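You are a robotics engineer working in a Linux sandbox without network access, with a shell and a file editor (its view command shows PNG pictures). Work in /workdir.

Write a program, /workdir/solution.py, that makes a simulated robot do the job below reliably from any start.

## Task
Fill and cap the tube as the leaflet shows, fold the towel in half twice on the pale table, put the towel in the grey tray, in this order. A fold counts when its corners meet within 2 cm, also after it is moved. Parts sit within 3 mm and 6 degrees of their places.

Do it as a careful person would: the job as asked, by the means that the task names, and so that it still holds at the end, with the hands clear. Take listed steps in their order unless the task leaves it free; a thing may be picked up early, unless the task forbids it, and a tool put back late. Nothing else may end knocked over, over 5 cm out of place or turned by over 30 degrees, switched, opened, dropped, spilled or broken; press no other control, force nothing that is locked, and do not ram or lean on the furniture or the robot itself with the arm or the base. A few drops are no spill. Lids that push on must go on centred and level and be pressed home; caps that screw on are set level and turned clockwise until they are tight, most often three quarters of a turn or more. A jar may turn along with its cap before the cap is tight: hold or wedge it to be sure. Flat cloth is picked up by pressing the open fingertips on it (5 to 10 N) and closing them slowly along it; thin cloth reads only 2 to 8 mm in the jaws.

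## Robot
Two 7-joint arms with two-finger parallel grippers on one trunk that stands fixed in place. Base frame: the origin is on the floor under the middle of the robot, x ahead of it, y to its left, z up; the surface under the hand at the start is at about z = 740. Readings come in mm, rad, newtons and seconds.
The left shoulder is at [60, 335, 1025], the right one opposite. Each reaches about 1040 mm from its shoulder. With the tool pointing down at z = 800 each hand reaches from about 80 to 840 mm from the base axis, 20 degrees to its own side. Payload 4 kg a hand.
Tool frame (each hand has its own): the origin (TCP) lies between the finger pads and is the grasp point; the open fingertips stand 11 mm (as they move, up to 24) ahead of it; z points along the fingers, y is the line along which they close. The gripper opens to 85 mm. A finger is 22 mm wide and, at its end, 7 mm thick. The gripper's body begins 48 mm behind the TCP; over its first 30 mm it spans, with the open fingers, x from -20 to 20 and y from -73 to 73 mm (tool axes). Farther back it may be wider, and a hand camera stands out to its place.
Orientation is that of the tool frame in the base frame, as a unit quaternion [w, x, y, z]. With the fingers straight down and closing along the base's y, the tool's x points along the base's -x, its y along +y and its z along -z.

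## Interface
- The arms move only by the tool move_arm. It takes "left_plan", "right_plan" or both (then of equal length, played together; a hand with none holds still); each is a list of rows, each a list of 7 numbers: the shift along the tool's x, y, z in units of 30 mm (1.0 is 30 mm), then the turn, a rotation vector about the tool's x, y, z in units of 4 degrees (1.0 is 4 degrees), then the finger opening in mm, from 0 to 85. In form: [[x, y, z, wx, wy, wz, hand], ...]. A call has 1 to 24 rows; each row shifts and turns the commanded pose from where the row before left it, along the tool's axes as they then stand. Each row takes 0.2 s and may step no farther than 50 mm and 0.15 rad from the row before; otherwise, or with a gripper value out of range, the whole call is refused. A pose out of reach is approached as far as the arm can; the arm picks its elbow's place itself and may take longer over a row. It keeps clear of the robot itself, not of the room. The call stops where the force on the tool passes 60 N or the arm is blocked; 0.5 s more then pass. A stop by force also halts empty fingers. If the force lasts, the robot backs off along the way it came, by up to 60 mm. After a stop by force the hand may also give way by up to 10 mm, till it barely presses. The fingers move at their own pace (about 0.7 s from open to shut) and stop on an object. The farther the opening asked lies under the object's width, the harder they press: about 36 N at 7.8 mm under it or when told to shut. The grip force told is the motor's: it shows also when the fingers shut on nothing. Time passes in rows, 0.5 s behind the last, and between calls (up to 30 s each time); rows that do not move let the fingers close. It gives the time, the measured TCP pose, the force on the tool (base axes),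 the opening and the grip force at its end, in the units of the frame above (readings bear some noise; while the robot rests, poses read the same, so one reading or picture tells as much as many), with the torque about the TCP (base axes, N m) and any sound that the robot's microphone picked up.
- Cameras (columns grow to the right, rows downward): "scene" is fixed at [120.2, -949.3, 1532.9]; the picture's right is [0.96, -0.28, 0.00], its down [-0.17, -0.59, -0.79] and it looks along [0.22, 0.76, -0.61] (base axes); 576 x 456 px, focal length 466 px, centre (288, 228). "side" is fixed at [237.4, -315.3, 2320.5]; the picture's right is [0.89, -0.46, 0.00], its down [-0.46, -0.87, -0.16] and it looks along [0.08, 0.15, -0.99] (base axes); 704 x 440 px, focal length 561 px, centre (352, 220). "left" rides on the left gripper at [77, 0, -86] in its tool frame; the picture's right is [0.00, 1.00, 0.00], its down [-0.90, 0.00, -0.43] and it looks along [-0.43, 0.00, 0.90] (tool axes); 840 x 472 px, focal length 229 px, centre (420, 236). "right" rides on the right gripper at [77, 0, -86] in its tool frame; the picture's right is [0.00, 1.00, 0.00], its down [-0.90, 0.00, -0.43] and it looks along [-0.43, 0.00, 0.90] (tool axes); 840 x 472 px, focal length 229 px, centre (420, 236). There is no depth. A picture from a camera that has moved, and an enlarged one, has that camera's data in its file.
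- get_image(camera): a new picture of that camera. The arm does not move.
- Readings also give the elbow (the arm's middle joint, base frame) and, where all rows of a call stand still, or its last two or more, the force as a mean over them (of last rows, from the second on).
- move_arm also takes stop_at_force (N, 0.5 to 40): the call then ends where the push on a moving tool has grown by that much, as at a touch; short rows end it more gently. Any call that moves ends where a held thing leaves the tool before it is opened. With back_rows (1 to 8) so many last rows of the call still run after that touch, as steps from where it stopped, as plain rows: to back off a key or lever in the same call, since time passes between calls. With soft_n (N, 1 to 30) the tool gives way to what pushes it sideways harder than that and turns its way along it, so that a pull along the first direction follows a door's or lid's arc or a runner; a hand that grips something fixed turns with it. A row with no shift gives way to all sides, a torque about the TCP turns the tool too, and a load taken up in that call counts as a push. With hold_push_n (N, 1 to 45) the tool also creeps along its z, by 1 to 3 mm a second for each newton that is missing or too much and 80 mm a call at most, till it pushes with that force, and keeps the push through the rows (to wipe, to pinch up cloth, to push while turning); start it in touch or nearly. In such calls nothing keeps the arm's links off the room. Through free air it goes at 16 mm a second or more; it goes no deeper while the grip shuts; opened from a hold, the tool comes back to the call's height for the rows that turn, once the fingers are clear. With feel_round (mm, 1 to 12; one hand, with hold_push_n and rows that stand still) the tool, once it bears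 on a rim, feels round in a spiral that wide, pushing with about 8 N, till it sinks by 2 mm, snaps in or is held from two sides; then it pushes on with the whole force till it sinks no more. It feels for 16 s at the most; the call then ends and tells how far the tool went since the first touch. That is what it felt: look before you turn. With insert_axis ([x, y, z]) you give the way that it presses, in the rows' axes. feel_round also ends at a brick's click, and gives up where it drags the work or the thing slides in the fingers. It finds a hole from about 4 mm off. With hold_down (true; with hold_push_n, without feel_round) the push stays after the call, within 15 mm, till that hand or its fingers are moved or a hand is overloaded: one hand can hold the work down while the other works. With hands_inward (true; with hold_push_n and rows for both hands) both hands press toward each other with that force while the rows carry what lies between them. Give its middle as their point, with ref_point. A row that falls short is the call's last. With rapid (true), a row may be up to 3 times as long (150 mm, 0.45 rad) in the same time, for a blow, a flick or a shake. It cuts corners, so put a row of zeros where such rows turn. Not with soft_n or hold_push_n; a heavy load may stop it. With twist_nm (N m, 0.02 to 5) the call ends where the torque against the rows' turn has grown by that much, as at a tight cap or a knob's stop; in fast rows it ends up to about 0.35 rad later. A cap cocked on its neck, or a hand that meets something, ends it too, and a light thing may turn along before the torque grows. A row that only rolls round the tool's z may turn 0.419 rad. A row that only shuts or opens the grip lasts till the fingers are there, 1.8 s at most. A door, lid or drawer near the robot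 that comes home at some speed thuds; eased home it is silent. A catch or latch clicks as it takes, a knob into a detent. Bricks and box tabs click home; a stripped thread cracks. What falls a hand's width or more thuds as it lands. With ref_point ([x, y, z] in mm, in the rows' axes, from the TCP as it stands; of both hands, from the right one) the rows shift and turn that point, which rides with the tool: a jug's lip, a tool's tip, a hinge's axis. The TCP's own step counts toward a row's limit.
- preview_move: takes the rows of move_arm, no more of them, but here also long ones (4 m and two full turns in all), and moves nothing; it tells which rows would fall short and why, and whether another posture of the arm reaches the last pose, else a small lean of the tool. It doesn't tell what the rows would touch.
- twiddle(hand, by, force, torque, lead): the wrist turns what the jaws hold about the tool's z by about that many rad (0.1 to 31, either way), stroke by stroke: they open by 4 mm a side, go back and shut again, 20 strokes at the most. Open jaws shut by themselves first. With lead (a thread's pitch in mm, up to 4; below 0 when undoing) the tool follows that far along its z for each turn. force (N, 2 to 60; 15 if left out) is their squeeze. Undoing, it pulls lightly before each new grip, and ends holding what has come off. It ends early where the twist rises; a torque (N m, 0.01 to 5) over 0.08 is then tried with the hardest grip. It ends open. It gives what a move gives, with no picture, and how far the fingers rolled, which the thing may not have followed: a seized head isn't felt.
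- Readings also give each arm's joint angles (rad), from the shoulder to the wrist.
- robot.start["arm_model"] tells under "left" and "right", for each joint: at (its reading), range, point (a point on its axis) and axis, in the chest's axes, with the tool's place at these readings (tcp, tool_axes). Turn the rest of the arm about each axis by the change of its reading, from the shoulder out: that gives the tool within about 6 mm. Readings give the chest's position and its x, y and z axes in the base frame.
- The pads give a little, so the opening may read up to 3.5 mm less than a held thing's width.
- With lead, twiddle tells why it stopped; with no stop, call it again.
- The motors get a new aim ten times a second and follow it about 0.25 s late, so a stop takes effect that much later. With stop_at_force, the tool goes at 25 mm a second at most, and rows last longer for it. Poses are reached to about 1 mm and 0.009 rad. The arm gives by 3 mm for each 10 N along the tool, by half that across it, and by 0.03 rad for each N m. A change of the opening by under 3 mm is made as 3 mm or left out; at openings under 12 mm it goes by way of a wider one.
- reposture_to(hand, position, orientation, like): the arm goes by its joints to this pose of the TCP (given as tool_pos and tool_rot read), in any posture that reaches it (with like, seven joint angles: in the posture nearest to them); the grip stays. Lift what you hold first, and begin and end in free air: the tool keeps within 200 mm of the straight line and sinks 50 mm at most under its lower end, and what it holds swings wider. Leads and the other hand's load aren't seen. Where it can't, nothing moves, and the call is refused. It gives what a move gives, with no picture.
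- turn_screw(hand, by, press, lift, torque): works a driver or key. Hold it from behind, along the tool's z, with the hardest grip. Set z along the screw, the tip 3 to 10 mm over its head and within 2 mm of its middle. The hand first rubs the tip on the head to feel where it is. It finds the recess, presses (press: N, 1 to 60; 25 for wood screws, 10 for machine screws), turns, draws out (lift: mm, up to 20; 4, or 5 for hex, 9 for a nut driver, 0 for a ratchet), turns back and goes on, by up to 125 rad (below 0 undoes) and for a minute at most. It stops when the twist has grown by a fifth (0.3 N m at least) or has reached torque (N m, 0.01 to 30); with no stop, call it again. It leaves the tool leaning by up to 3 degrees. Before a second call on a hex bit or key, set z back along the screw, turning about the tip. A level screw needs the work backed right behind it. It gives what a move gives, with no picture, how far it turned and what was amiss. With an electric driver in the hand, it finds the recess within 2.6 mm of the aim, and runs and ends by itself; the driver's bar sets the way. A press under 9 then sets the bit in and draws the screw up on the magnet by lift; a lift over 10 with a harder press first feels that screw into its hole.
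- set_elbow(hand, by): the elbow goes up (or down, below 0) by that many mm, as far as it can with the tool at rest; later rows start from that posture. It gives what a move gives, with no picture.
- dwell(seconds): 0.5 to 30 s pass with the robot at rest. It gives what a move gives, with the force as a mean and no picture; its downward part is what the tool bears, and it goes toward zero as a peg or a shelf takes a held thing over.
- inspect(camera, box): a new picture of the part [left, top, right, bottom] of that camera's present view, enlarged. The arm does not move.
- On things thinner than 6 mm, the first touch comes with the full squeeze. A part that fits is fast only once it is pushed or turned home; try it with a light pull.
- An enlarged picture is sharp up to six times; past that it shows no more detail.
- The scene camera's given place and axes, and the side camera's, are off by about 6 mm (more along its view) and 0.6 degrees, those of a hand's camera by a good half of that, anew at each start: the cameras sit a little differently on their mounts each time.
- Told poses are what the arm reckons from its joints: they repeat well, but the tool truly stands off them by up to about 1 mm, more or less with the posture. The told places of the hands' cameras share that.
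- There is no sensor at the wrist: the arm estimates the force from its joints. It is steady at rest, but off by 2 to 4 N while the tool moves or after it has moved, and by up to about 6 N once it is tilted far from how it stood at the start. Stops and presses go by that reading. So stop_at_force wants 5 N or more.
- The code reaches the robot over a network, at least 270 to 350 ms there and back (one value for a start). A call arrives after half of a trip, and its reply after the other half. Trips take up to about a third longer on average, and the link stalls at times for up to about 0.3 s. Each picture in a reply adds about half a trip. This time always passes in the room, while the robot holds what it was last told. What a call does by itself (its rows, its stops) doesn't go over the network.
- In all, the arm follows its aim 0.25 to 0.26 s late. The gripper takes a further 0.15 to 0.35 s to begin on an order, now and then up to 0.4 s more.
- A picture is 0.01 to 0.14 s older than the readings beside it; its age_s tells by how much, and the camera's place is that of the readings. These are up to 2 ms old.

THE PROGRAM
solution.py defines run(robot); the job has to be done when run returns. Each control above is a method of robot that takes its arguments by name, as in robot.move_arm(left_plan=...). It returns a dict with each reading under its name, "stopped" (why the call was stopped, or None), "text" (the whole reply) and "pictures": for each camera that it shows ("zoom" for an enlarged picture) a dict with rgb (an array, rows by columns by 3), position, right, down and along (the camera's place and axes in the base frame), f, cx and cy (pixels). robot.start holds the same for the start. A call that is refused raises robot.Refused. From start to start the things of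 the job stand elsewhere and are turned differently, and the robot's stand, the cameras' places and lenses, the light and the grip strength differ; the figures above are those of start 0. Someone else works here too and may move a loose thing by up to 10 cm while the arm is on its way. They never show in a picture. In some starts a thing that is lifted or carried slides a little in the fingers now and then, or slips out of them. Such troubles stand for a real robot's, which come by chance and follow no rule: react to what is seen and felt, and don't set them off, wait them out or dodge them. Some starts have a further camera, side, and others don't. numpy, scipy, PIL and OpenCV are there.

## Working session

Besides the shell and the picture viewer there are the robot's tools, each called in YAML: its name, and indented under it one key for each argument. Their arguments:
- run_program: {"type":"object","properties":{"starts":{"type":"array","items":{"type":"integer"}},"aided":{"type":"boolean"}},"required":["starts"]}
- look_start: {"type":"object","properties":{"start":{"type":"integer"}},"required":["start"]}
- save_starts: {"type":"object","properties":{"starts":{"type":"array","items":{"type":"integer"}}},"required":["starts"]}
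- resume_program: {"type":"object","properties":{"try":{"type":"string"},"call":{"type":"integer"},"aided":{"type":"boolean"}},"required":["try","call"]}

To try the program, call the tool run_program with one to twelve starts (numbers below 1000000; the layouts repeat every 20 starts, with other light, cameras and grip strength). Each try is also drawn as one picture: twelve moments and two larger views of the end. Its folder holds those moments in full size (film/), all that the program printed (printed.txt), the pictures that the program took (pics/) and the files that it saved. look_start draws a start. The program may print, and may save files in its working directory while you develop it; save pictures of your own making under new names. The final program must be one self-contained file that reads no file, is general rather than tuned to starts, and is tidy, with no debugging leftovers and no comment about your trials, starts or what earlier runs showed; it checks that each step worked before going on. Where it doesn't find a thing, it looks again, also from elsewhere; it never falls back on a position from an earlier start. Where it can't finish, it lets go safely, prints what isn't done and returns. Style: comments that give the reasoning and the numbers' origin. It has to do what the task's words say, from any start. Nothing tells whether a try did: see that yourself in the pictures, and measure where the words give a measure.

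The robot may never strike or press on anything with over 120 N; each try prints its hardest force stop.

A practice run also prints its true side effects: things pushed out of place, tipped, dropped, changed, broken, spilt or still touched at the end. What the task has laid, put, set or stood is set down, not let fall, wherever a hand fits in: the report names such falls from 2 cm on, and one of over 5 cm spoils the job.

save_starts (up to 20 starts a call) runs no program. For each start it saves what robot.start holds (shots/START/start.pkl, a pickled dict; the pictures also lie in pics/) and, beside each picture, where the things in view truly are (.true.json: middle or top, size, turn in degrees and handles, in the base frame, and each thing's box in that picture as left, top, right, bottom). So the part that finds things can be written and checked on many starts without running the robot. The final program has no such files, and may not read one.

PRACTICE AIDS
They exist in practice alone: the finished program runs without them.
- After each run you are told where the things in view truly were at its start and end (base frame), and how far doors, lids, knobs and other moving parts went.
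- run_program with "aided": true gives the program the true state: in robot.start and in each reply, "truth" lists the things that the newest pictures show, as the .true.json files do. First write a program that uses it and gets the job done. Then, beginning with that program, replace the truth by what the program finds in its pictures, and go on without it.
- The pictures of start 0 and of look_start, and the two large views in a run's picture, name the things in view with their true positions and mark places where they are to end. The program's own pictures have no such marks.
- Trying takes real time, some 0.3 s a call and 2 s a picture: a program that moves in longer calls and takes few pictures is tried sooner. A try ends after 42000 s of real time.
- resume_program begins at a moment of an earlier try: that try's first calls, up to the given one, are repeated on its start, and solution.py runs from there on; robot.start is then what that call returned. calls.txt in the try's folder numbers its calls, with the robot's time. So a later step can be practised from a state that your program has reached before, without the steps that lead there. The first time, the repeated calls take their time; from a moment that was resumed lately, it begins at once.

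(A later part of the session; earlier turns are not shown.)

```bash
cd /workdir && cat src/a_geom.py src/b_view.py src/d_arms.py src/f_cloth.py src/zdev.py dev/x15.py dev/lg.sh
```

```text
"""Fills and caps the shuttle tube, folds the towel twice and lays it in the tray.

Lengths are in mm and angles in degrees, in the base frame unless said otherwise.
"""
from functools import cached_property

import cv2
import numpy as np
from scipy import ndimage
from scipy.optimize import least_squares
from scipy.spatial.transform import Rotation

HANDS = ("left", "right")
UP = np.array([0.0, 0.0, 1.0])
DOWN = np.diag([-1.0, 1.0, -1.0])  # tool axes with the fingers down, closing along y
TABLE = 740.0


class Failed(Exception):
    """A step that could not be done, even when tried again."""


class Dropped(Exception):
    """What a hand carried has left it."""


# ---------------------------------------------------------------- geometry

def length(v):
    return float(np.linalg.norm(v))


def unit(v):
    return np.asarray(v, float) / max(length(v), 1e-9)


def heading(v):
    return float(np.degrees(np.arctan2(v[1], v[0])))


def toward(angle):
    return np.array([np.cos(np.radians(angle)), np.sin(np.radians(angle))])


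def at(xy, z):
    return np.array([xy[0], xy[1], z], float)


def turn(vector):
    """The matrix of a rotation vector given in degrees."""
    return Rotation.from_rotvec(np.radians(vector)).as_matrix()


def angle_between(a, b):
    return float(np.degrees(np.arccos(np.clip(unit(a) @ unit(b), -1, 1))))


def swing(a, b):
    """The least rotation that takes direction a to direction b."""
    return turn(unit(np.cross(a, b)) * angle_between(a, b))


class Pose:
    """A tool pose. yaw turns the down-pointing hand about the vertical and is not wrapped,
    as the wrist has end stops. lean is level, and tells where the fingers point and how far."""

    def __init__(self, p, yaw, lean=(0, 0)):
        self.p, self.yaw, self.lean = np.array(p, float), float(yaw), np.array(lean, float)

    @classmethod
    def of(cls, p, axes, near_yaw):
        lean = unit(axes[:2, 2]) * angle_between(axes[:, 2], -UP)
        yaw = heading(-(swing(axes[:, 2], -UP) @ axes)[:, 0])
        return cls(p, yaw + 360 * round((near_yaw - yaw) / 360), lean)

    @cached_property
    def axes(self):
        return turn([self.lean[1], -self.lean[0], 0]) @ turn([0, 0, self.yaw]) @ DOWN

    def but(self, p=None, z=None, by=(0, 0, 0), yaw=None, lean=None):
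        q = self.p.copy()
        if p is not None:
            q[:len(p)] = p
        if z is not None:
            q[2] = z
        q[:len(by)] += by
        return Pose(q, self.yaw if yaw is None else yaw, self.lean if lean is None else lean)

    def mix(self, other, t):
        return Pose(self.p + t * (other.p - self.p), self.yaw + t * (other.yaw - self.yaw),
                    self.lean + t * (other.lean - self.lean))

    def to_base(self, points):
        return self.p + np.asarray(points) @ self.axes.T

    def to_tool(self, points):
        return (np.asarray(points) - self.p) @ self.axes


def finger_reach(opening):
    """How far the fingertips stand ahead of the TCP. They swing on 57 mm links, from the
    stated 11 mm when open to 24 mm when shut."""
    return 24 - 57 * (0.9956 - np.sqrt(1 - (opening / 114 - 0.094) ** 2))


# ---------------------------------------------------------------- pictures

class View:
    """A picture with its camera. mount corrects the camera's told place (three shifts and
    three turns in its own axes)."""

    def __init__(self, picture, mount=np.zeros(6)):
        self.picture = picture
        self.rgb = np.asarray(picture["rgb"])
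        self.f, self.centre = picture["f"], np.array([picture["cx"], picture["cy"]], float)
        self.remount(mount)

    def remount(self, mount):
        told = np.array([self.picture[k] for k in ("right", "down", "along")], float).T
        self.eye = np.array(self.picture["position"], float) + told @ mount[:3]
        self.axes = told @ turn(mount[3:])

    # Ratios of colours hardly change with shade or exposure. The added 8 grey levels keep
    # the grain of dark pixels out of them.
    @cached_property
    def logs(self):
        return np.log(cv2.GaussianBlur(self.rgb.astype(np.float32), (0, 0), 0.8) + 8)

    @cached_property
    def blue(self):
        """High on the cap, and higher on corks and clear plastic than on any wood."""
        return self.logs[..., 2] - self.logs[..., 0]

    @cached_property
    def yellow(self):
        """High on the shuttles' skirts alone."""
        red, green, blue = np.moveaxis(self.logs, -1, 0)
        return green - blue - abs(green - red)

    @cached_property
    def is_yellow(self):
        return self.yellow > np.median(self.yellow) + 0.25

    @cached_property
    def clear(self):
        """Blue, but for the skirts and their mirror images in the tube's wall."""
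        skirts = cv2.dilate(np.uint8(self.yellow > np.median(self.yellow) + 0.15), np.ones((5, 5)))
        return np.where(skirts, np.float32(np.nan), self.blue)

    @cached_property
    def green(self):
        """High on the band under each cork."""
        return self.logs[..., 1] - np.maximum(self.logs[..., 0], self.logs[..., 2])

    @cached_property
    def teal(self):
        """About 1 on the towel, and under 0.2 on wood, tray, wall and cap."""
        red, green, blue = np.moveaxis(self.logs, -1, 0)
        return np.minimum(green, blue) - red - 3 * np.maximum(0, blue - green - 0.1)

    def pixels(self, points):
        local = (np.asarray(points, float) - self.eye) @ self.axes
        return self.centre + self.f * local[..., :2] / np.maximum(local[..., 2:], 1e-3)

    def on_level(self, pixels, z):
        """Where the rays through these pixels meet the height z."""
        flat = (np.asarray(pixels, float) - self.centre) / self.f
        rays = flat @ self.axes[:, :2].T + self.axes[:, 2]
        return self.eye + rays * (z - self.eye[2]) / rays[..., 2:]

    @staticmethod
    def read(image, pixels, outside=np.nan):
        grid = np.clip(pixels - 0.5, -9, 9999).astype(np.float32)
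        return cv2.remap(image, grid[..., 0], grid[..., 1], cv2.INTER_LINEAR,
                         borderValue=(outside,) * 3)

    def plan(self, image, z, low, high, outside=np.nan):
        """The image as a map of the level z, 1 mm a cell; [i, j] lies at low + (i, j)."""
        x, y = np.meshgrid(np.arange(low[0], high[0]), np.arange(low[1], high[1]), indexing="ij")
        return self.read(image, self.pixels(np.stack([x, y, np.full(x.shape, z)], -1)), outside)


class Ring:
    """A circle that shows in one channel of a picture as a step down from its inside to its
    outside. Only the part within `arc` degrees of the direction `side` is used."""

    def __init__(self, view, channel, centre, axis, radius, side=UP, arc=180):
        self.view, self.channel = view, channel
        axis = unit(axis)
        side = side if arc < 180 else np.array([1, 0.3, 0])
        first = unit(side - (side @ axis) * axis)
        angles = np.radians(np.linspace(-arc, arc, 72))[:, None]
        self.outward = np.cos(angles) * first + np.sin(angles) * np.cross(axis, first)
        self.points = centre + radius * self.outward

    def find_edges(self, reach):
        """Finds the steepest step up to `reach` mm off each point of the ring."""
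        middle = self.view.pixels(self.points)
        along = np.gradient(middle, axis=0)
        normal = along[:, ::-1] * [1, -1] / (np.linalg.norm(along, axis=1, keepdims=True) + 1e-9)
        normal *= np.sign(((self.view.pixels(self.points + self.outward) - middle) * normal).sum())
        scale = self.view.f / ((self.points - self.view.eye) @ self.view.axes[:, 2])  # px per mm
        gap = max(0.8, 1 / scale.mean())
        offsets = np.linspace(-reach, reach, 41)
        inside, outside = (
            self.view.read(getattr(self.view, self.channel), middle[:, None]
                           + (offsets + shift)[None, :, None] * (scale[:, None] * normal)[:, None])
            for shift in (-gap, gap))
        steps = ndimage.uniform_filter1d(np.nan_to_num(inside - outside), 3, axis=0)
        best = steps.argmax(axis=1)
        strength = np.where((best > 0) & (best < 40), steps.max(axis=1), 0)
        self.usable = strength > max(0.2 * np.median(strength), 0.01)
        self.found = middle + (offsets[best] * scale)[:, None] * normal
        self.normal = normal / scale[:, None]

    def misfit(self, ring):
        """How far (mm) the edges found for this ring lie from another one."""
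        return ((ring.view.pixels(ring.points) - self.found) * self.normal).sum(axis=1)[self.usable]


def ring_votes(plan, radius, faint):
    """At each cell of a map, the share of a ring around it on which the map falls outward.
    Slopes above `faint` (per mm) all count alike, so a whole weak ring beats a crisp arc."""
    gx, gy = np.nan_to_num(np.gradient(cv2.GaussianBlur(plan, (0, 0), 1.5)))
    size = np.maximum(np.hypot(gx, gy), faint)
    x, y = np.mgrid[-50:51, -50:51]
    r = np.maximum(np.hypot(x, y), 1)
    band = abs(r - radius) < 1.5
    return -sum(cv2.filter2D(g / size, -1, (band * d / r / band.sum()).astype(np.float32))
                for g, d in ((gx, x), (gy, y)))


def line_votes(plan, radius, faint):
    """The same for a thin bright ring: the share of it that stands above the map 3 mm to
    either side. The edge of a solid thing earns nothing."""
    def shifted(image, by):
        return cv2.warpAffine(image, np.float32([[1, 0, -by[1]], [0, 1, -by[0]]]), image.shape[::-1])

    plan = cv2.GaussianBlur(np.nan_to_num(plan, nan=9), (0, 0), 0.8)
    total = 0
    for angle in np.arange(0, 180, 7.5):
        out, along = toward(angle), toward(angle + 90)
        line = (plan + shifted(plan, 2 * along) + shifted(plan, -2 * along)) / 3
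        crest = np.clip((line - np.maximum(shifted(line, 3 * out), shifted(line, -3 * out)) - 0.002) / faint, 0, 1)
        crest = np.maximum(shifted(crest, out), shifted(crest, -out))  # a millimetre of leeway
        total = total + shifted(crest, radius * out) + shifted(crest, -radius * out)
    return total / 48


def fit_rings(rings_of, guess, spread, reaches=(6, 3, 2)):
    """Fits the figures of a model, rings_of(figures), to the edges in its pictures. Each figure
    is held to its guess by its spread. Returns them and the share of the rings that was seen."""
    guess = np.array(guess, float)
    figures = guess.copy()
    for reach in reaches:
        seen = rings_of(figures)
        for ring in seen:
            ring.find_edges(reach)

        def misfit(trial):
            off = np.concatenate([a.misfit(b) for a, b in zip(seen, rings_of(trial))])
            # The logarithm lets stray edges go; neighbouring points err alike, hence the third.
            soft = np.sign(off) * np.sqrt(np.log1p((off / (0.25 * reach)) ** 2))
            return np.concatenate([soft / 3, (trial - guess) / spread])

        figures = least_squares(misfit, figures, x_scale=spread, max_nfev=15).x
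    shares = [np.sum(abs(a.misfit(b)) < 0.8) / len(a.points) for a, b in zip(seen, rings_of(figures))]
    return figures, np.array(shares)


# ---------------------------------------------------------------- arms

SHOULDER = {"left": np.array([60.0, 335, 1025]), "right": np.array([60.0, -335, 1025])}
WRIST, UPPER_ARM, FOREARM = 309.0, 421.0, 314.0  # from the arm model


def box_points(*spans):
    return np.stack(np.meshgrid(*(np.linspace(a, b, 5) for a, b in spans)), -1).reshape(-1, 3)


# The hand in its own axes: half-open fingers, linkage, body, the camera and the block opposite.
HAND_SHAPE = np.vstack([box_points((-11, 11), (-36, 36), (-20, 20)),
                        box_points((-20, 20), (-73, 73), (-85, -20)),
                        box_points((-40, 40), (-42, 42), (-200, -85)),
                        box_points((60, 112), (-22, 22), (-125, -82)),
                        box_points((-56, -28), (-18, 18), (-115, -82))])


def strain(hand, pose):
    """0 for a pose that the arm takes with ease. It grows as the elbow nears its fold stop (at
    241 mm from shoulder to wrist) or its full stretch, and as the upper arm nears the vertical,
    where the shoulder's joints wind up."""
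    wrist = pose.p - WRIST * pose.axes[:, 2] - SHOULDER[hand]
    span = length(wrist)
    lift = np.arccos(np.clip((UPPER_ARM ** 2 + span ** 2 - FOREARM ** 2) / (2 * UPPER_ARM * span), -1, 1))
    upper_arm = np.degrees(np.arcsin(wrist[2] / span) + lift)
    return max(0, 275 - span) / 10 + max(0, span - 690) / 10 + max(0, upper_arm - 85) / 10


class Arms:
    """The robot, moved by poses instead of rows."""

    def __init__(self, robot):
        self.robot, self.now = robot, robot.start
        self.yaw = {hand: 0.0 for hand in HANDS}
        self.opening = {hand: 85.0 for hand in HANDS}
        self.mount = {hand: np.zeros(6) for hand in HANDS}

    def pose(self, hand):
        w, x, y, z = self.now[hand + "_tool_rot"]
        pose = Pose.of(self.now[hand + "_tool_pos"], Rotation.from_quat([x, y, z, w]).as_matrix(), self.yaw[hand])
        self.yaw[hand] = pose.yaw
        return pose

    def width(self, hand):
        return self.now[hand + "_grip_width"]

    def look(self, camera):
        return View(self.robot.get_image(camera=camera)["pictures"][camera], self.mount.get(camera, np.zeros(6)))

    def enlarge(self, hand, view, points, margin):
        """A closer look at the part of a hand's present view that holds these points."""
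        around = np.array(points)[:, None] + margin * np.vstack([view.axes.T[:2], -view.axes.T[:2]])
        pixels = view.pixels(around.reshape(-1, 3))
        size = np.array(view.rgb.shape[1::-1])
        box = [*np.clip(pixels.min(axis=0), 0, size - 40), *np.clip(pixels.max(axis=0), 40, size)]
        return View(self.robot.inspect(camera=hand, box=[int(v) for v in box])["pictures"]["zoom"], self.mount[hand])

    def play(self, rows, **options):
        """Runs rows for one or both hands; True if none was stopped."""
        count = len(next(iter(rows.values())))
        for first in range(0, count, 24):
            plans = {hand + "_plan": plan[first:first + 24] for hand, plan in rows.items()}
            self.now = self.robot.move_arm(**plans, **options)
            for hand in rows:
                self.pose(hand)
            if self.now["stopped"] or "out of reach" in self.now["text"]:
                return False
        return True

    def move(self, ways, step=45.0, **options):
        """Takes each hand in ways through its pose or list of poses, in step with the other,
        at `step` mm a row at most. True if they got there."""
        ways = {hand: way if isinstance(way, list) else [way] for hand, way in ways.items()}
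        last = {hand: self.pose(hand) for hand in ways}
        rows = {hand: [] for hand in ways}
        for leg in range(max(map(len, ways.values()))):
            legs = {hand: (last[hand], way[min(leg, len(way) - 1)]) for hand, way in ways.items()}
            # A row may turn by 8.6 degrees.
            count = int(max(max(length(b.p - a.p) / step, np.hypot(b.yaw - a.yaw, length(b.lean - a.lean)) / 7.5)
                            for a, b in legs.values())) + 1
            for hand, (start, end) in legs.items():
                for i in range(1, count + 1):
                    a, b = last[hand], start.mix(end, i / count)
                    twist = Rotation.from_matrix(a.axes.T @ b.axes).as_rotvec(degrees=True)
                    rows[hand].append([float(v) for v in (*a.to_tool(b.p) / 30, *twist / 4, self.opening[hand])])
                    last[hand] = b
        done = self.play(rows, **options)
        if done:
            self.yaw.update({hand: last[hand].yaw for hand in ways})
        return done

    def go(self, hand, way, step=45.0):
        """A move through free air, which has to succeed."""
        if not self.move({hand: way}, step):
            if "left the tool" in (self.now["stopped"] or ""):
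                raise Dropped()
            raise Failed(f"the {hand} hand was stopped on its way")

    def raise_elbow(self, hand):
        """Moves leave the elbow swung out a little more each time, in the end as far as the
        wall. Right above the line from shoulder to wrist it is out of everything's way."""
        pose = self.pose(hand)
        sideways = unit(np.cross(pose.p - WRIST * pose.axes[:, 2] - SHOULDER[hand], UP))
        if abs((self.now[hand + "_elbow"] - SHOULDER[hand]) @ sideways) > 70:
            self.now = self.robot.set_elbow(hand=hand, by=200)

    def settle(self, hand, pose):
        """Goes to a pose, then takes out the millimetre or two that a long move leaves."""
        for _ in range(3):
            self.go(hand, pose, 30)
            if length(self.pose(hand).p - pose.p) < 0.6:
                break

    def fingers(self, hands, openings, **options):
        for hand in hands:
            self.opening[hand] = openings[-1]
        return self.play({hand: [[0.0] * 6 + [float(o)] for o in openings] for hand in hands}, **options)


# ---------------------------------------------------------------- the towel in pictures

WORK_LOW, WORK_HIGH = np.array([100, -760]), np.array([800, 330])  # where the towel is looked for
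CLOTH = TABLE + 3  # the middle of one layer


def left_of(v):
    return np.array([-v[1], v[0]])


class Outline:
    """The towel's outline on the level z, anticlockwise, a point to each millimetre."""

    def __init__(self, view, z=CLOTH):
        teal = view.plan(view.teal, z, WORK_LOW, WORK_HIGH, 0) > 0.3
        teal = cv2.morphologyEx(np.uint8(teal), cv2.MORPH_CLOSE, np.ones((5, 5)))
        contours = cv2.findContours(teal, cv2.RETR_EXTERNAL, cv2.CHAIN_APPROX_NONE)[0]
        points = max(contours, key=cv2.contourArea, default=np.zeros((3, 1, 2)))[:, 0, ::-1] + WORK_LOW
        self.area = cv2.contourArea(np.float32(points), True)
        if self.area < 0:
            points, self.area = points[::-1], -self.area
        points = ndimage.gaussian_filter1d(np.float64(points), 1.5, axis=0, mode="wrap")
        points = np.vstack([points, points[:1]])
        run = np.r_[0, np.cumsum(np.linalg.norm(np.diff(points, axis=0), axis=1))]
        self.points = np.column_stack([np.interp(np.arange(run[-1] + 0.01), run, c) for c in points.T])

    def angles(self, reach):
        """The inner angle at each point, between the points `reach` mm before and behind it."""
        a, b = (np.roll(self.points, shift, 0) - self.points for shift in (-reach, reach))
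        return np.degrees(np.arctan2(a[:, 0] * b[:, 1] - a[:, 1] * b[:, 0], (a * b).sum(1))) % 360

    @cached_property
    def tips(self):
        sharp = (self.angles(15) + self.angles(40)) / 2
        found = np.flatnonzero((sharp == ndimage.minimum_filter1d(sharp, 41, mode="wrap")) & (sharp < 135))
        return [Tip(np.roll(self.points, -i, 0)) for i in found]

    def tip_near(self, spot, within=np.inf):
        near = [tip for tip in self.tips if length(tip.p - spot[:2]) < within]
        return min(near, key=lambda tip: length(tip.p - spot[:2]), default=None)


class Tip:
    """A point of the outline that juts out. edges are the ways in which the outline leaves it,
    the second one anticlockwise of the first, and runs tell how far it follows each of them."""

    def __init__(self, points):
        self.sides = points[:len(points) // 2], points[:len(points) // 2:-1]
        self.p, self.edges, self.runs, feet = points[0], [], [], []
        for side in self.sides:
            near = side[8:60] if len(side) > 20 else side
            edge = np.linalg.svd(near - near.mean(axis=0))[2][0]
            self.edges.append(edge * np.sign(edge @ (near[-1] - self.p)))
            feet.append(near.mean(axis=0))
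            astray = abs((side - feet[-1]) @ left_of(edge)) > 3 + 0.06 * np.arange(len(side))
            self.runs.append(int(np.argmax(np.r_[astray[8:], True])) + 8)
        self.angle = (heading(self.edges[1]) - heading(self.edges[0])) % 360
        self.inward = toward(heading(self.edges[0]) + self.angle / 2)
        # A corner that lies single and flat is square, and blur only rounds it a little.
        self.clean = 72 < self.angle < 112 and min(self.runs) > 55
        if self.clean:
            crossing = feet[0] + self.edges[0] * np.linalg.solve(np.transpose(self.edges), feet[1] - feet[0])[0]
            self.clean = length(crossing - self.p) < 9
            self.p = crossing if self.clean else self.p


TRAY_HALF, TRAY_RIM = np.array([160.0, 105.0]), TABLE + 30


def find_tray(view):
    """The dark grey rectangle of the tray's rim, or None. The robot's stand is grey too and
    may adjoin it in the picture, so a rectangle of the right size is placed first."""
    red, green, blue = np.moveaxis(view.plan(view.logs, TRAY_RIM, WORK_LOW, WORK_HIGH), -1, 0)
    teal = view.plan(view.teal, TRAY_RIM, WORK_LOW, WORK_HIGH) > 0.3
    wood = np.nanpercentile((blue - red)[160:600, 80:800], 25)  # over the table alone
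    grey = np.float32((blue - red > wood + 0.25) & (blue - red < wood + 1.0) & (green > 3.2) & ~teal)
    cells = np.mgrid[-180:181:4, -180:181:4].transpose(1, 2, 0)
    best = 0, None, None
    for angle in range(-45, 46, 3):
        out = (abs(cells @ np.transpose([toward(angle), toward(angle + 90)])) - TRAY_HALF).max(axis=-1)
        inside, around = (-30 < out) & (out < 0), (0 < out) & (out < 16)
        score = cv2.filter2D(grey[::4, ::4], -1, np.float32(inside / inside.sum() - around / around.sum()),
                             borderType=cv2.BORDER_CONSTANT)
        best = max(best, (score.max(), 4 * np.array(np.unravel_index(score.argmax(), score.shape)), angle), key=lambda b: b[0])
    if best[0] < 0.6:
        return None
    cells = np.argwhere(ndimage.binary_opening(grey, iterations=2))
    out = (abs((cells - best[1]) @ np.transpose([toward(best[2]), toward(best[2] + 90)])) - TRAY_HALF).max(axis=-1)
    return Box(cells[out < 9] + WORK_LOW)


def rising_line(view, channel, near, far, faint):
    """The straight line across the towel's place, between two values of x, beyond which a channel
    is higher than before it. Returns a point on it and its normal, or None if there is none."""
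    low, high = np.array([near - 120, -260]), np.array([far + 120, 40])
    towel = ndimage.binary_dilation(view.plan(view.teal, TABLE, low, high) > 0.2, iterations=6)
    plan = np.where(towel, np.nan, view.plan(channel, TABLE, low, high))
    x, y = np.mgrid[near - 30:far + 30, low[1]:high[1]:3]
    best = 0.55, None
    for slope in np.arange(-0.5, 0.51, 0.02):
        rows = plan[np.int32(x + slope * (y + 110)) - low[0], y - low[1]]
        before, beyond = (np.mean([np.roll(rows, side * d, 0) for d in (2, 4, 6, 9)], axis=0) for side in (1, -1))
        step = (beyond - before)[30:-30] / faint
        # The cap lets a whole faint line beat a bold stretch; the rest finds the line's middle.
        score = np.nansum(np.clip(step, -1, 1) + np.clip(step, 0, 4) / 20, axis=1) / np.maximum(np.isfinite(step).sum(axis=1), 50)
        if score.max() > best[0]:
            best = score.max(), (np.array([near + score.argmax(), -110.0]), unit([1, -slope]))
    return best[1]

# ================= dev wrapper
import pickle, traceback, time
class Rec:
    def __init__(s, robot):
        s.r=robot; s.start=robot.start; s.log=[]; s.n=0; s.last=robot.start; s.truth=robot.start.get('truth',[]); s.Refused=robot.Refused; s.f=open('log.txt','w'); s.t0=time.time()
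    def __getattr__(s,name):
        def call(**kw):
            r=getattr(s.r,name)(**kw); s.n+=1
            if 'time_s' in r: s.last=r
            s.truth=r.get('truth',s.truth)
            s.log.append((name,kw,{k:v for k,v in r.items() if k!='pictures'}))
            for cam,p in (r.get('pictures') or {}).items():
                nm='%03d_%s'%(s.n,cam if cam!='zoom' else kw['camera']+'z'); cv2.imwrite(nm+'.png',p['rgb'][...,::-1])
                pickle.dump(dict({k:v for k,v in p.items() if k!='rgb'},truth=s.truth,state={k:v for k,v in s.last.items() if k not in('pictures','truth','text')}),open(nm+'.pkl','wb'))
            extra=[l for l in r.get('text','').split('\n') if l and not l.startswith(('left_','right_','chest','time_s','left joints','right joints'))] if name in('move_arm','reposture_to','set_elbow') else []
            if extra: print('   #%d'%s.n,' / '.join(e[:170] for e in extra),file=s.f,flush=True)
            return r
        return call
def fmt(a):
    if isinstance(a,Tip): return '<%d,%d a%d r%d/%d%s>'%(*a.p.round(),a.angle,*a.runs,' C' if a.clean else '')
    if isinstance(a,Part):
        nm,h={'Shuttle':('practice shuttle',42.5),'HeldShuttle':('practice shuttle',42.5),'Tube':('clear tube',89.5),'Cap':('pull cap',13.5)}[type(a).__name__]
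        c=a.foot+h*a.axis; T=[t for t in REC.truth if t['name']==nm]; o='%s t%.1f'%(c.round(1),a.tilt)+(' seen%s'%a.shares.round(1) if hasattr(a,'shares') else '')
        if T:
            t=min(T,key=lambda t:length(c-t['centre'])); o+=' ERR %s t%d'%((c-t['centre']).round(1),t['tilt'])
        return o
    if isinstance(a,(np.ndarray,float)): return str(np.round(a,1))
    if isinstance(a,str) and 'time_s' in a: return ''
    return str(a)
def note(*a):
    try: _note(*a)
    except Exception as e: print('noteerr',repr(e),a,file=REC.f,flush=True)
def _note(*a):
    L=REC.last; o='#%d t%.0f '%(REC.n,L['time_s'])+' '.join(map(fmt,a))
    if a[0] in('inserted','end','touch','felt','hooked','drawn','levelled','push','eased','open','LOST','tube down','tube gripped'):
        T=[t for t in REC.truth if t['name']=='clear tube']
        o+=' tcp%s F%s w%s'%(L['left_tool_pos'],L['left_force'],L['left_grip_width'])
        if T:
            c=np.array(T[0]['centre']); o+=' tube%s t%d'%(c.astype(int),T[0]['tilt'])
            o+=''.join(' %s%s t%d'%(t['name'][:2],(np.array(t['centre'])-[c[0],c[1],0]).astype(int),t['tilt']) for t in REC.truth if t['name'] in(('practice shuttle','pull cap') if a[0] in('inserted','end','LOST') else ('pull cap',)) and (a[0]=='LOST' or length((t['centre']-c)[:2])<30))
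    if str(a[0])[0]=='@':
        T=[t for t in REC.truth if t['name']=='towel']
        if T: o+=' | '+' '.join('%d,%d,%d'%(c[0],c[1],c[2]-743) for c in T[0]['own_corners'])
        if a[0] in('@pinched','@lifted','@down','@opened','@hanging','@SHORT'):
            o+=' | '+' '.join('%s %d,%d,%d w%.1f'%(h[0],*(np.round(L[h+'_tool_pos'])-[0,0,767]),L[h+'_grip_width']) for h in HANDS if h in [x for x in a if isinstance(x,str)] or a[0] in('@down','@hanging','@SHORT'))
    print(o,file=REC.f,flush=True)
DEV=True
def run(robot):
    global REC
    REC=Rec(robot)
    try: job(REC)
    except Exception as e:
        print('EXC',repr(e)); traceback.print_exc(file=REC.f)
    finally: pickle.dump(REC.log,open('log.pkl','wb')); REC.f.flush()
def job(robot):
    global YAWS
    g=int(robot.start['left_tool_pos'][0]*10)%3
    YAWS=list(np.roll([-70,-160,-250],g))*3
    arms=Arms(robot)
    arms.go("right", Pose([400, -400, 1080], -10))
    tj=TubeJob(arms); tj.survey(); tj.stand_tube()
    w=TowelJob(arms,tj.board,tj.tube); w.survey(); w.fold_twice()
#!/bin/bash
# usage: lg.sh run from-regex starts...
r=$1; p=$2; shift 2
for s in "$@"; do echo "== $s"; sed -n "/$p/,\$p" runs/${r}_start$s/log.txt | grep -vE "^#[0-9]+ t[0-9]+ (tube|count|dz|search|room)|^  File|^    [a-z~^]|^     |^Trace|force on the tool changed" | cut -c1-${W:-200}; done
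```

```bash
cd /workdir && cat src/c_parts.py
```

```text
# ---------------------------------------------------------------- tube, shuttles and cap

BOARD = TABLE + 8  # the top of the board that the parts stand on
PARTS_LOW, PARTS_HIGH = np.array([150, -120]), np.array([800, 640])  # where parts are looked for


class Part:
    """A round thing, given by the middle of its foot and its axis. Parts that stand half off
    the board lean by up to 15 degrees. Sizes were measured in enlarged pictures."""

    def __init__(self, foot, axis=UP):
        self.foot, self.axis, self.seen = np.array(foot, float), unit(axis), 0.0

    @property
    def top(self):
        return self.foot + self.HEIGHT * self.axis

    @property
    def tilt(self):
        return angle_between(self.axis, UP)

    def outline(self, view, margin=0):
        """The pixels that the part covers in a picture."""
        rings = [Ring(view, None, centre, self.axis, radius + margin).points
                 for centre, radius in ((self.foot, self.RADIUS), (self.top, self.TOP_RADIUS))]
        hull = cv2.convexHull(np.int32(np.clip(view.pixels(np.vstack(rings)), -3000, 3000)))
        return cv2.fillConvexPoly(np.zeros(view.rgb.shape[:2], np.uint8), hull, 1) > 0

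    def fitted(self, views, height_spread=4.0, tilt_spread=8.0):
        """This part, shifted and tilted till its rings lie on the edges in the views."""
        def part(figures):
            return type(self)(self.foot + figures[:3], turn([*figures[3:], 0]) @ self.axis)

        from_above = [angle_between(view.eye - self.top, self.axis) < 8 for view in views]
        figures, shares = fit_rings(
            lambda f: [ring for view, whole in zip(views, from_above)
                       for ring in part(f).rings(view, 180 if whole else 100)],
            np.zeros(5), [10, 10, height_spread, tilt_spread, tilt_spread])
        result = part(figures)
        result.shares = shares.reshape(len(views), -1).mean(axis=0)
        result.seen = result.shares.min()
        return result


class Shuttle(Part):
    HEIGHT, RADIUS, TOP_RADIUS = 71.8, 31.7, 12.6  # the top is the middle of the cork's dome

    def rings(self, view, arc):
        return [Ring(view, "yellow", self.foot, self.axis, self.RADIUS, view.eye - self.foot, arc),
                Ring(view, "blue", self.top, view.eye - self.top, self.TOP_RADIUS, self.axis, arc)]


class HeldShuttle(Shuttle):
    """Between the pads the cork is hidden and dark; the lower edge of its band still shows."""

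    def rings(self, view, arc):
        side = view.eye - self.foot
        return [Ring(view, "yellow", self.foot, self.axis, self.RADIUS, side, arc),
                Ring(view, "green", self.foot + 58.8 * self.axis, self.axis, 13.3, side, 55)]


class Tube(Part):
    HEIGHT, RADIUS, TOP_RADIUS = 179.0, 37.5, 37.5

    def rings(self, view, arc):
        side = view.eye - self.foot
        return [Ring(view, "clear", self.top, self.axis, self.RADIUS, side, arc),
                Ring(view, "clear", self.foot + 2 * self.axis, self.axis, self.RADIUS, side, arc)]


class Cap(Part):
    HEIGHT, RADIUS, TOP_RADIUS = 9.0, 41.0, 41.0  # of the disc; the handle on it is 10 mm thick and ends at 27 mm

    def rings(self, view, arc):
        side = view.eye - self.foot
        off_axis = length(np.cross(side, self.axis))
        # The outline is the upper edge, but for the stretch where the camera sees the side.
        wall = np.degrees(np.arccos(self.RADIUS / max(off_axis, self.RADIUS + 0.1)))
        return [Ring(view, "blue", self.top, self.axis, self.RADIUS, -side, 180 - wall),
                Ring(view, "blue", self.foot if wall > 10 else self.top, self.axis, self.RADIUS, side, max(wall, 10))]

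    def bar_heading(self, view):
        """The way that the handle runs: most of the shading near the middle changes across it."""
        low = np.round(self.top[:2]) - 22
        patch = view.plan(view.logs[..., 2], self.top[2] + 14, low, low + 45)
        gx, gy = np.nan_to_num(np.gradient(cv2.GaussianBlur(patch, (0, 0), 0.8)))
        middle = np.hypot(*np.ogrid[-22:23, -22:23]) < 14
        return np.degrees(np.angle(((gx + 1j * gy)[middle] ** 2).sum())) / 2 + 90


def votes(view, channel, z, radius, faint):
    return ring_votes(view.plan(getattr(view, channel), z, PARTS_LOW, PARTS_HIGH), radius, faint)


def best_near(response, spot, radius, least=0):
    """The highest cell of a map of the parts' area within radius of a spot."""
    x, y = np.ogrid[PARTS_LOW[0]:PARTS_HIGH[0], PARTS_LOW[1]:PARTS_HIGH[1]]
    distance = np.hypot(x - spot[0], y - spot[1])
    near = np.where((least <= distance) & (distance <= radius), response, -np.inf)
    return PARTS_LOW + np.unravel_index(near.argmax(), near.shape)


def find_shuttles(view):
    """Yellow discs at the height of the board, each with a cork above it."""
    skirts = votes(view, "yellow", BOARD, Shuttle.RADIUS, 0.08)
    corks = votes(view, "blue", BOARD + Shuttle.HEIGHT, Shuttle.TOP_RADIUS, 0.03)
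    found = []
    for cell in np.argwhere((skirts == ndimage.maximum_filter(skirts, 61)) & (skirts > 0.4)):
        foot = at(PARTS_LOW + cell, BOARD)
        found.append(Shuttle(foot, at(best_near(corks, foot, 22) - foot[:2], Shuttle.HEIGHT)))
    return found


def find_fallen(view, known, board):
    """Shuttles that lie on their sides: yellow that no known part accounts for, with a cork
    about 50 mm from its middle."""
    yellow, cork_like = view.is_yellow.copy(), view.blue.copy()
    for part in known:
        yellow[part.outline(view, 5)] = False
        if isinstance(part, Shuttle):
            cork_like[part.outline(view, 3)] = np.nan
    skirts = view.plan(np.float32(yellow), TABLE + 30, PARTS_LOW, PARTS_HIGH, 0) > 0.5
    skirts = ndimage.binary_opening(ndimage.binary_closing(skirts, iterations=4), iterations=4)
    corks = ring_votes(view.plan(cork_like, TABLE + 16, PARTS_LOW, PARTS_HIGH), Shuttle.TOP_RADIUS, 0.03)
    found = []
    for cells in patches(skirts, PARTS_LOW):
        middle = cells.mean(axis=0)
        cork = best_near(corks, middle, 70, 35)
        if len(cells) > 900 and corks[tuple(cork - PARTS_LOW)] > 0.35:
            under_cork, under_skirt = (BOARD if board.distance(p) < 0 else TABLE for p in (cork, middle + (middle - cork) / 2))
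            top = view.on_level(view.pixels(at(cork, TABLE + 16)), under_cork + Shuttle.TOP_RADIUS)
            way = unit((top - view.on_level(view.pixels(at(middle, TABLE + 30)), under_skirt + 27))[:2])
            foot = at(top[:2] - 69.3 * way, under_skirt + 30.6)  # on the skirt's edge and the cork
            found.append(Shuttle(foot, top - foot))
    return found


def is_cap(view):
    """The cells of the map that lie well inside a patch of the cap's strong blue."""
    blue = np.minimum(view.blue - np.median(view.blue) - 0.4, view.logs[..., 2] - view.logs[..., 1] - 0.05)
    return ndimage.uniform_filter((view.plan(blue, BOARD + Cap.HEIGHT, PARTS_LOW, PARTS_HIGH, 0) > 0) * 1.0, 41) > 0.8


def find_cap(view):
    """The large blue disc at the height of the board, or None."""
    disc = votes(view, "blue", BOARD + Cap.HEIGHT, Cap.RADIUS, 0.1) * is_cap(view)
    return Cap(at(best_near(disc, PARTS_LOW, np.inf), BOARD)) if disc.max() > 0.35 else None


def find_tube(views):
    """Clear plastic greys the wood behind it, most along the rim and at the floor. Returns the
    likeliest tube and its score: things that are no tube reach 0.7 at the most."""
    scores = []
    for view in views:
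        feet = votes(view, "blue", BOARD + 2, Tube.RADIUS - 1, 0.03)
        feet[is_cap(view)] = 0
        rims = line_votes(view.plan(view.blue, BOARD + Tube.HEIGHT - 2, PARTS_LOW, PARTS_HIGH), Tube.RADIUS - 1.2, 0.015)
        # The floor lies under the rim, or up to 40 mm aside if the tube leans.
        scores.append((rims + np.maximum(ndimage.maximum_filter(feet, 9), ndimage.maximum_filter(feet, 81) - 0.1) / 2, feet))
    score, feet = max(scores, key=lambda pair: pair[0].max())
    rim = best_near(score, PARTS_LOW, np.inf)
    foot = best_near(feet, rim, 45)
    foot = foot if feet[tuple(foot - PARTS_LOW)] > 0.4 else rim
    return Tube(at(foot, BOARD), at(rim - foot, Tube.HEIGHT)), score.max()


def camera_mount(sightings):
    """How a hand's camera truly sits: the correction that makes views taken with the wrist
    turned different ways agree. Each sighting is a view and a thing's marks as it shows them."""
    if not sightings:
        return np.zeros(6)
    firsts = np.array([points[0] for _, points in sightings])
    same = np.linalg.norm(firsts[:, None] - firsts, axis=2) < 30
    marks = [(view, view.pixels(points), points[:, 2:]) for view, points in sightings]
    spread = np.array([3, 3, 5, 0.4, 0.4, 0.4])  # the stated error of a hand's camera

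    def misfit(mount):
        for view, _ in sightings:
            view.remount(mount)
        spots = np.array([view.on_level(pixels, z)[:, :2].ravel() for view, pixels, z in marks])
        means = same @ spots / same.sum(axis=1)[:, None]
        return np.concatenate([(spots - means).ravel() / 0.7, mount / spread])

    mount = least_squares(misfit, np.zeros(6), loss="soft_l1").x
    misfit(mount)
    return mount


class Box:
    """A rectangle on the table, its first side the long one."""

    def __init__(self, points):
        centre, size, angle = cv2.minAreaRect(np.float32(points))
        along = toward(angle if size[0] > size[1] else angle + 90)
        along = along if along[0] > 0 else -along
        self.centre, self.half = np.array(centre), np.array([max(size), min(size)]) / 2
        self.axes = np.array([along, [-along[1], along[0]]])

    @property
    def corners(self):
        return self.centre + self.half * [[1, 1], [1, -1], [-1, -1], [-1, 1]] @ self.axes

    def distance(self, points):
        """From the outline; below 0 inside."""
        out = abs((np.asarray(points)[..., :2] - self.centre) @ self.axes.T) - self.half
        return np.linalg.norm(np.maximum(out, 0), axis=-1) + np.minimum(out.max(axis=-1), 0)


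def patches(mask, low):
    """The cells of each connected patch of a map, the largest patch first."""
    labels, count = ndimage.label(mask)
    sizes = np.bincount(labels.ravel())[1:]
    return [np.argwhere(labels == i + 1) + low for i in np.argsort(-sizes)[:6]]


def find_board(view):
    """Wood that is browner than the pale table, in a patch of about 310 by 190 mm, or None."""
    red, green, blue = np.moveaxis(view.plan(view.logs, BOARD, PARTS_LOW, PARTS_HIGH), -1, 0)
    warmth = red - green - np.nanmedian(red - green)
    brown = (warmth > 0.09) & (warmth < 0.45) & (green - blue > 0.15)
    brown = ndimage.binary_closing(ndimage.binary_opening(brown, iterations=2), iterations=3)
    boxes = (Box(cells) for cells in patches(brown, PARTS_LOW))
    return next((box for box in boxes if abs(box.half - [155, 95]).max() < 15), None)
```

View /workdir/start0/pics/000_scene.png

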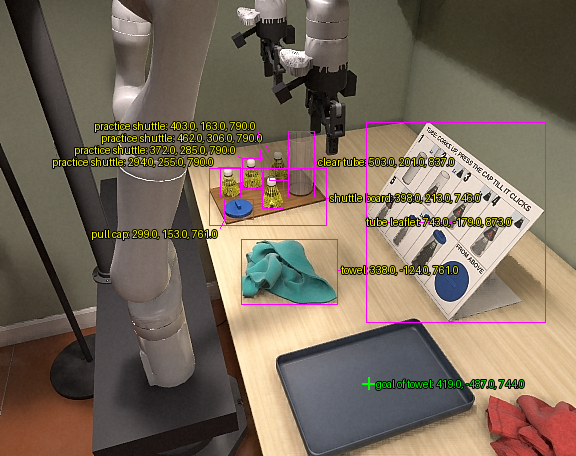

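```bash
cd /workdir && W=190 dev/lg.sh 017 'lane' 0 && ls runs/017_start0 | tr '\n' ' ' && cat dev/mont.py dev/tv.py
```

```text
== 0
#21 t44 lane 555 75.4 [ 647. -110.] [1. 0.]
   #23 right hand out of reach, approached as far as the arm can: row 1
#26 t52 @tip <442,-259 a56 r115/104> | 247,-118,0 323,-68,0 306,-39,31 440,-260,11
#28 t63 @pinched right | 247,-118,0 323,-68,0 306,-38,31 434,-251,27 | r 424,-242,-3 w3.6
#29 t64 @lifted right | 247,-118,0 323,-68,0 306,-38,31 433,-252,59 | r 423,-243,29 w4.0
#32 t75 @hang | 288,13,161 445,-42,53 434,86,349 379,33,576
#35 t84 @tail -250 <382,-150 a72 r65/8> | 291,-186,0 421,-164,0 404,-321,72 381,-392,282
#39 t99 @hang | 482,72,150 347,91,54 356,-26,361 388,12,568
#42 t107 @tail -70 <330,-50 a68 r121/137> | 437,-199,0 341,-41,8 360,-435,49 390,-416,284
#45 t119 @hang | 478,-8,150 401,103,59 328,0,356 373,20,567
#48 t128 @tail -160 <416,-47 a87 r82/173 C> | 424,-245,2 415,-46,0 326,-432,49 371,-408,282
#51 t139 @hang | 296,-12,151 460,32,42 393,97,341 379,36,574
#54 t148 @tail -250 <464,-113 a47 r75/328> | 318,-184,0 472,-168,0 382,-350,54 379,-391,282
#58 t163 @hang | 471,53,141 353,74,47 338,-4,358 386,11,570
#61 t172 @tail -70 <346,-65 a88 r100/92 C> | 482,-202,2 345,-65,8 353,-433,49 391,-416,286
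#64 t185 @hang | 454,-42,146 451,89,52 344,49,344 372,19,567
#67 t193 @tail -160 <432,-51 a89 r125/168 C> | 427,-218,0 431,-49,2 333,-422,46 373,-409,284
#69 t198 @opened right | 426,-217,0 431,-49,2 357,-422,4 386,-559,4 | r 385,-505,63 w50.4
#70 t200 @freed | 426,-217,0 431,-49,2 357,-422,4 386,-559,4
#74 t211 @pinched left right | 429,-216,0 420,-57,0 357,-422,4 384,-558,4 | l 426,-72,-1 w4.0 r 477,-198,0 w4.4
#75 t212 @lifted left right | 430,-215,2 420,-55,31 357,-422,5 382,-556,4 | l 426,-70,31 w4.0 r 478,-199,33 w4.4
#77 t218 @long 138.4 | 510,44,192 496,43,437 569,-129,185 437,-119,59
#79 t223 @flat | 497,57,2 267,43,8 531,-86,18 443,-126,0
#80 t225 @opened left right | 497,57,2 261,29,42 531,-86,20 443,-126,0 | l 271,27,8 w40.0 r 272,-113,9 w40.0
#83 t231 @edge <226,-57 a82 r168/95 C> <301,-120 a198 r8/130> <276,-154 a21 r184/8> <539,-222 a64 r110/142> <523,-44 a167 r8/198> <494,54 a89 r299/107 C> <217,33 a90 r96/296 C> | 497,57,2 22
#85 t233 @corner left <222,37 a90 r163/167 C> | 497,57,2 222,38,9 531,-86,19 443,-126,0
#86 t233 @corner right <495,55 a89 r260/117 C> | 497,57,2 222,38,9 531,-86,19 443,-126,0
#88 t240 @pinched left right | 499,43,5 222,24,0 537,-84,14 443,-125,0 | l 239,24,0 w4.4 r 482,41,1 w4.0
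#89 t242 @lifted left right | 498,43,36 221,25,32 537,-84,14 443,-125,0 | l 238,25,32 w4.4 r 481,42,32 w4.0
#91 t247 @hanging | 552,53,451 276,56,447 272,47,26 546,65,23 | l 293,66,445 w4.0 r 534,40,440 w4.0
#93 t252 @turning | 553,-189,203 278,-189,196 270,38,0 548,51,0
#94 t255 @halfway | 554,-24,132 276,-22,126 270,38,0 548,51,0
#95 t255 @landed left <267,75 a84 r112/201 C> | 554,-24,132 276,-22,126 270,38,0 548,51,0
#96 t255 @landed right <539,88 a88 r176/167 C> | 554,-24,132 276,-22,126 270,38,0 548,51,0
#97 t260 @down [267.4  75. ] [539.3  88.1] | 543,65,12 267,51,5 270,39,-2 550,52,-2 | l 284,51,6 w4.0 r 526,64,7 w4.0
#98 t263 @opened left right | 537,77,19 267,38,9 271,23,-1 550,40,-1 | l 284,51,8 w40.0 r 526,64,9 w40.0
#99 t265 @folded | 538,88,12 268,44,11 271,27,0 548,41,0
#103 t270 @edge <271,-124 a90 r209/167 C> <551,-106 a89 r82/286 C> <544,-36 a170 r8/79> <531,79 a78 r138/108 C> <398,71 a81 r99/137 C> <313,74 a119 r68/151> <253,69 a78 r86/68 C> | 538,88,12
<run_path>.Amiss: no straight edge with two corners shows
002_left.pkl 002_left.png 004_left.pkl 004_left.png 006_left.pkl 006_left.png 008_left.pkl 008_left.png 010_left.pkl 010_left.png 011_leftz.pkl 011_leftz.png 014_right.pkl 014_right.png 017_right.pkl 017_right.png 019_right.pkl 019_right.png 021_right.pkl 021_right.png 024_right.pkl 024_right.png 026_right.pkl 026_right.png 035_left.pkl 035_left.png 042_left.pkl 042_left.png 048_left.pkl 048_left.png 054_left.pkl 054_left.png 061_left.pkl 061_left.png 067_left.pkl 067_left.png 071_left.pkl 071_left.png 078_scene.pkl 078_scene.png 083_right.pkl 083_right.png 085_left.pkl 085_left.png 086_right.pkl 086_right.png 092_scene.pkl 092_scene.png 095_left.pkl 095_left.png 096_right.pkl 096_right.png 100_left.pkl 100_left.png 101_right.pkl 101_right.png 103_right.pkl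 103_right.png calls.txt film film.png log.pkl log.txt pics printed.txt solution.py import sys
from PIL import Image, ImageDraw
# usage: mont.py out cols scale files...
out,cols,scale=sys.argv[1],int(sys.argv[2]),float(sys.argv[3]); fs=sys.argv[4:]
ims=[]
for f in fs:
    rot=f.endswith('@'); f=f.rstrip('@')
    im=Image.open(f).convert('RGB')
    if rot: im=im.rotate(180)
    im=im.resize((int(im.width*scale),int(im.height*scale)),Image.LANCZOS)
    ImageDraw.Draw(im).text((4,4),'/'.join(f.split('/')[-3:]).replace('/pics','').replace('.png',''),fill=(255,0,255),font_size=13); ims.append(im)
w=max(i.width for i in ims);h=max(i.height for i in ims)
M=Image.new('RGB',(w*cols,h*((len(ims)+cols-1)//cols)))
for j,im in enumerate(ims): M.paste(im,((j%cols)*w,(j//cols)*h))
M.save(out)
import sys,glob,pickle,json
exec(open('/workdir/src/a_geom.py').read()+open('/workdir/src/b_view.py').read()+open('/workdir/src/c_parts.py').read()+open('/workdir/src/d_arms.py').read()+open('/workdir/src/f_cloth.py').read())
def load(f):
    f=f.replace('.png','').replace('.pkl','')
    p=pickle.load(open(f+'.pkl','rb')); p['rgb']=cv2.imread(f+'.png')[...,::-1].copy(); return p
def draw(view,rings,k=2):
    im=cv2.resize(view.rgb,None,fx=k,fy=k,interpolation=cv2.INTER_CUBIC)
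    for r in rings:
        if r.view is view:
            for u in view.pixels(r.points)*k: cv2.circle(im,(int(u[0]),int(u[1])),1,(255,0,255),-1)
    return im
```

```bash
cd /workdir && W=190 dev/lg.sh 016 'lane' 0 4 && ls runs/016_start0 | grep png | tr '\n' ' '
```

```text
== 0
#21 t43 lane 555 75.8 [ 648. -110.] [1. 0.]
#25 t50 @tip <442,-260 a57 r134/104> | 247,-118,0 323,-68,0 306,-39,31 440,-260,11
#27 t65 @pinched right | 247,-118,0 323,-68,0 306,-38,31 434,-254,26 | r 423,-244,-3 w3.6
#28 t66 @lifted right | 247,-118,0 323,-68,0 306,-38,31 434,-253,60 | r 422,-243,31 w3.6
#29 t70 @hang | 256,34,146 399,68,50 323,112,356 375,-1,549
#32 t77 @tail <416,3 a93 r118/188 C> | 369,-154,0 417,6,0 371,-249,59 378,-339,283
#34 t83 @corner left <416,3 a91 r120/204 C> | 369,-154,0 417,6,0 371,-249,59 378,-339,283
#36 t88 @pinched left | 373,-149,0 421,-10,0 383,-239,61 378,-339,283 | l 404,-14,0 w4.4
#37 t90 @lifted left | 374,-147,0 420,-7,30 387,-233,63 378,-339,283 | l 403,-11,31 w4.4
#40 t100 @taut 536.9 [0.2, -2.5, -0.5] [-0.5, 4.3, -0.7] | 450,-98,132 498,73,297 533,-306,152 500,-493,327
#40 t100 @diagonal | 450,-98,132 498,73,297 533,-306,152 500,-493,327
#41 t104 @laid | 389,-91,0 301,76,52 439,-301,0 308,-486,81
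#42 t105 @opened left | 367,-129,0 316,-61,0 461,-328,0 308,-487,82 | l 301,63,52 w40.4
#45 t109 @flaps <382,-248 a70 r8/200> <316,-62 a88 r126/136 C> <208,-124 a80 r73/128 C> | 367,-129,0 316,-61,0 461,-328,0 308,-487,82
#47 t113 @corner left <316,-62 a89 r124/132 C> | 367,-129,0 316,-61,0 461,-328,0 308,-487,82
#49 t119 @pinched left | 369,-129,0 306,-68,0 461,-328,0 308,-487,82 | l 313,-83,0 w4.0
#50 t120 @lifted left | 369,-129,0 306,-68,33 461,-328,0 308,-487,82 | l 314,-82,32 w4.0
#52 t128 @taut 460.4 [0.3, 0.0, -1.2] [-0.3, 0.5, -0.9] | 527,-39,105 525,77,317 602,-309,133 526,-413,347
#53 t129 @long | 527,-39,105 525,77,317 601,-309,133 526,-413,347
#55 t134 @flat | 494,-35,0 292,76,37 515,-298,0 304,-408,65
#56 t135 @opened left right | 494,-35,0 286,88,16 515,-298,0 283,-399,46 | l 291,60,37 w40.0 r 301,-394,35 w40.4
#59 t141 @edge <248,-454 a31 r120/94> <514,-297 a90 r191/301 C> <491,-36 a93 r266/137 C> <263,80 a57 r160/113> <284,-55 a85 r101/153 C> <286,-348 a40 r96/97> <271,-374 a141 r83/66> | 494,-35
#61 t144 @corner left <272,86 a42 r141/189> | 494,-35,0 286,88,16 515,-298,0 281,-399,44
<run_path>.Amiss: a corner is not where it was
== 4
#23 t50 lane 555 49.7 [ 724. -110.] [1.  0.2]
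#27 t56 @tip <520,-310 a78 r66/101 C> | 317,-177,0 386,-122,0 408,-80,4 518,-307,7
#29 t67 @pinched right | 317,-177,0 386,-122,0 407,-82,6 521,-312,14 | r 503,-292,1 w4.9
#30 t69 @lifted right | 317,-177,0 386,-122,0 408,-82,4 519,-313,41 | r 502,-292,33 w4.9
#31 t72 @hang | 265,27,116 437,47,38 324,-39,337 392,-29,531
#34 t79 @tail <438,-37 a82 r70/60> | 251,-104,0 477,-73,22 364,-376,54 386,-372,259
#36 t82 @tip <427,-27 a83 r71/8> | 251,-104,0 477,-73,22 364,-376,53 386,-372,259
#38 t92 @pinched left | 251,-104,0 451,-74,-2 354,-374,53 386,-372,259 | l 431,-53,0 w7.7
#39 t94 @lifted left | 250,-105,0 450,-66,18 352,-375,53 386,-372,259 | l 430,-52,31 w7.7
#42 t104 @taut 528.5 [-0.1, -4.4, -0.9] [-0.1, 4.5, 2.0] | 484,-116,118 519,17,284 479,-319,175 503,-521,298
#42 t104 @diagonal | 484,-116,118 519,17,284 479,-319,175 503,-521,298
#43 t107 @laid | 405,-106,3 322,24,40 337,-312,0 301,-510,51
#44 t109 @opened left | 390,-151,3 285,-192,29 344,-361,0 302,-511,53 | l 302,36,54 w40.2
#47 t113 @flaps <252,-191 a123 r127/91> <354,-250 a80 r108/129 C> <387,-153 a87 r169/105 C> <243,-111 a63 r91/169> | 390,-151,3 285,-192,29 344,-361,0 302,-511,53
#49 t116 @corner left <386,-153 a37 r8/176> | 390,-151,3 285,-192,29 344,-361,0 302,-511,53
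<run_path>.Amiss: a corner is not where it was
002_left.png 004_left.png 006_left.png 008_left.png 010_left.png 011_leftz.png 014_right.png 017_right.png 019_right.png 021_right.png 023_right.png 025_right.png 032_left.png 034_left.png 045_left.png 047_left.png 054_scene.png 059_right.png 061_left.png film.png 
```

```bash
cd /workdir && python dev/mont.py /tmp/m.png 2 1.0 runs/017_start0/067_left.png runs/017_start0/083_right.png runs/017_start0/095_left.png runs/017_start0/103_right.png runs/016_start0/045_left.png runs/016_start0/059_right.png
```

```text
(no output)
```

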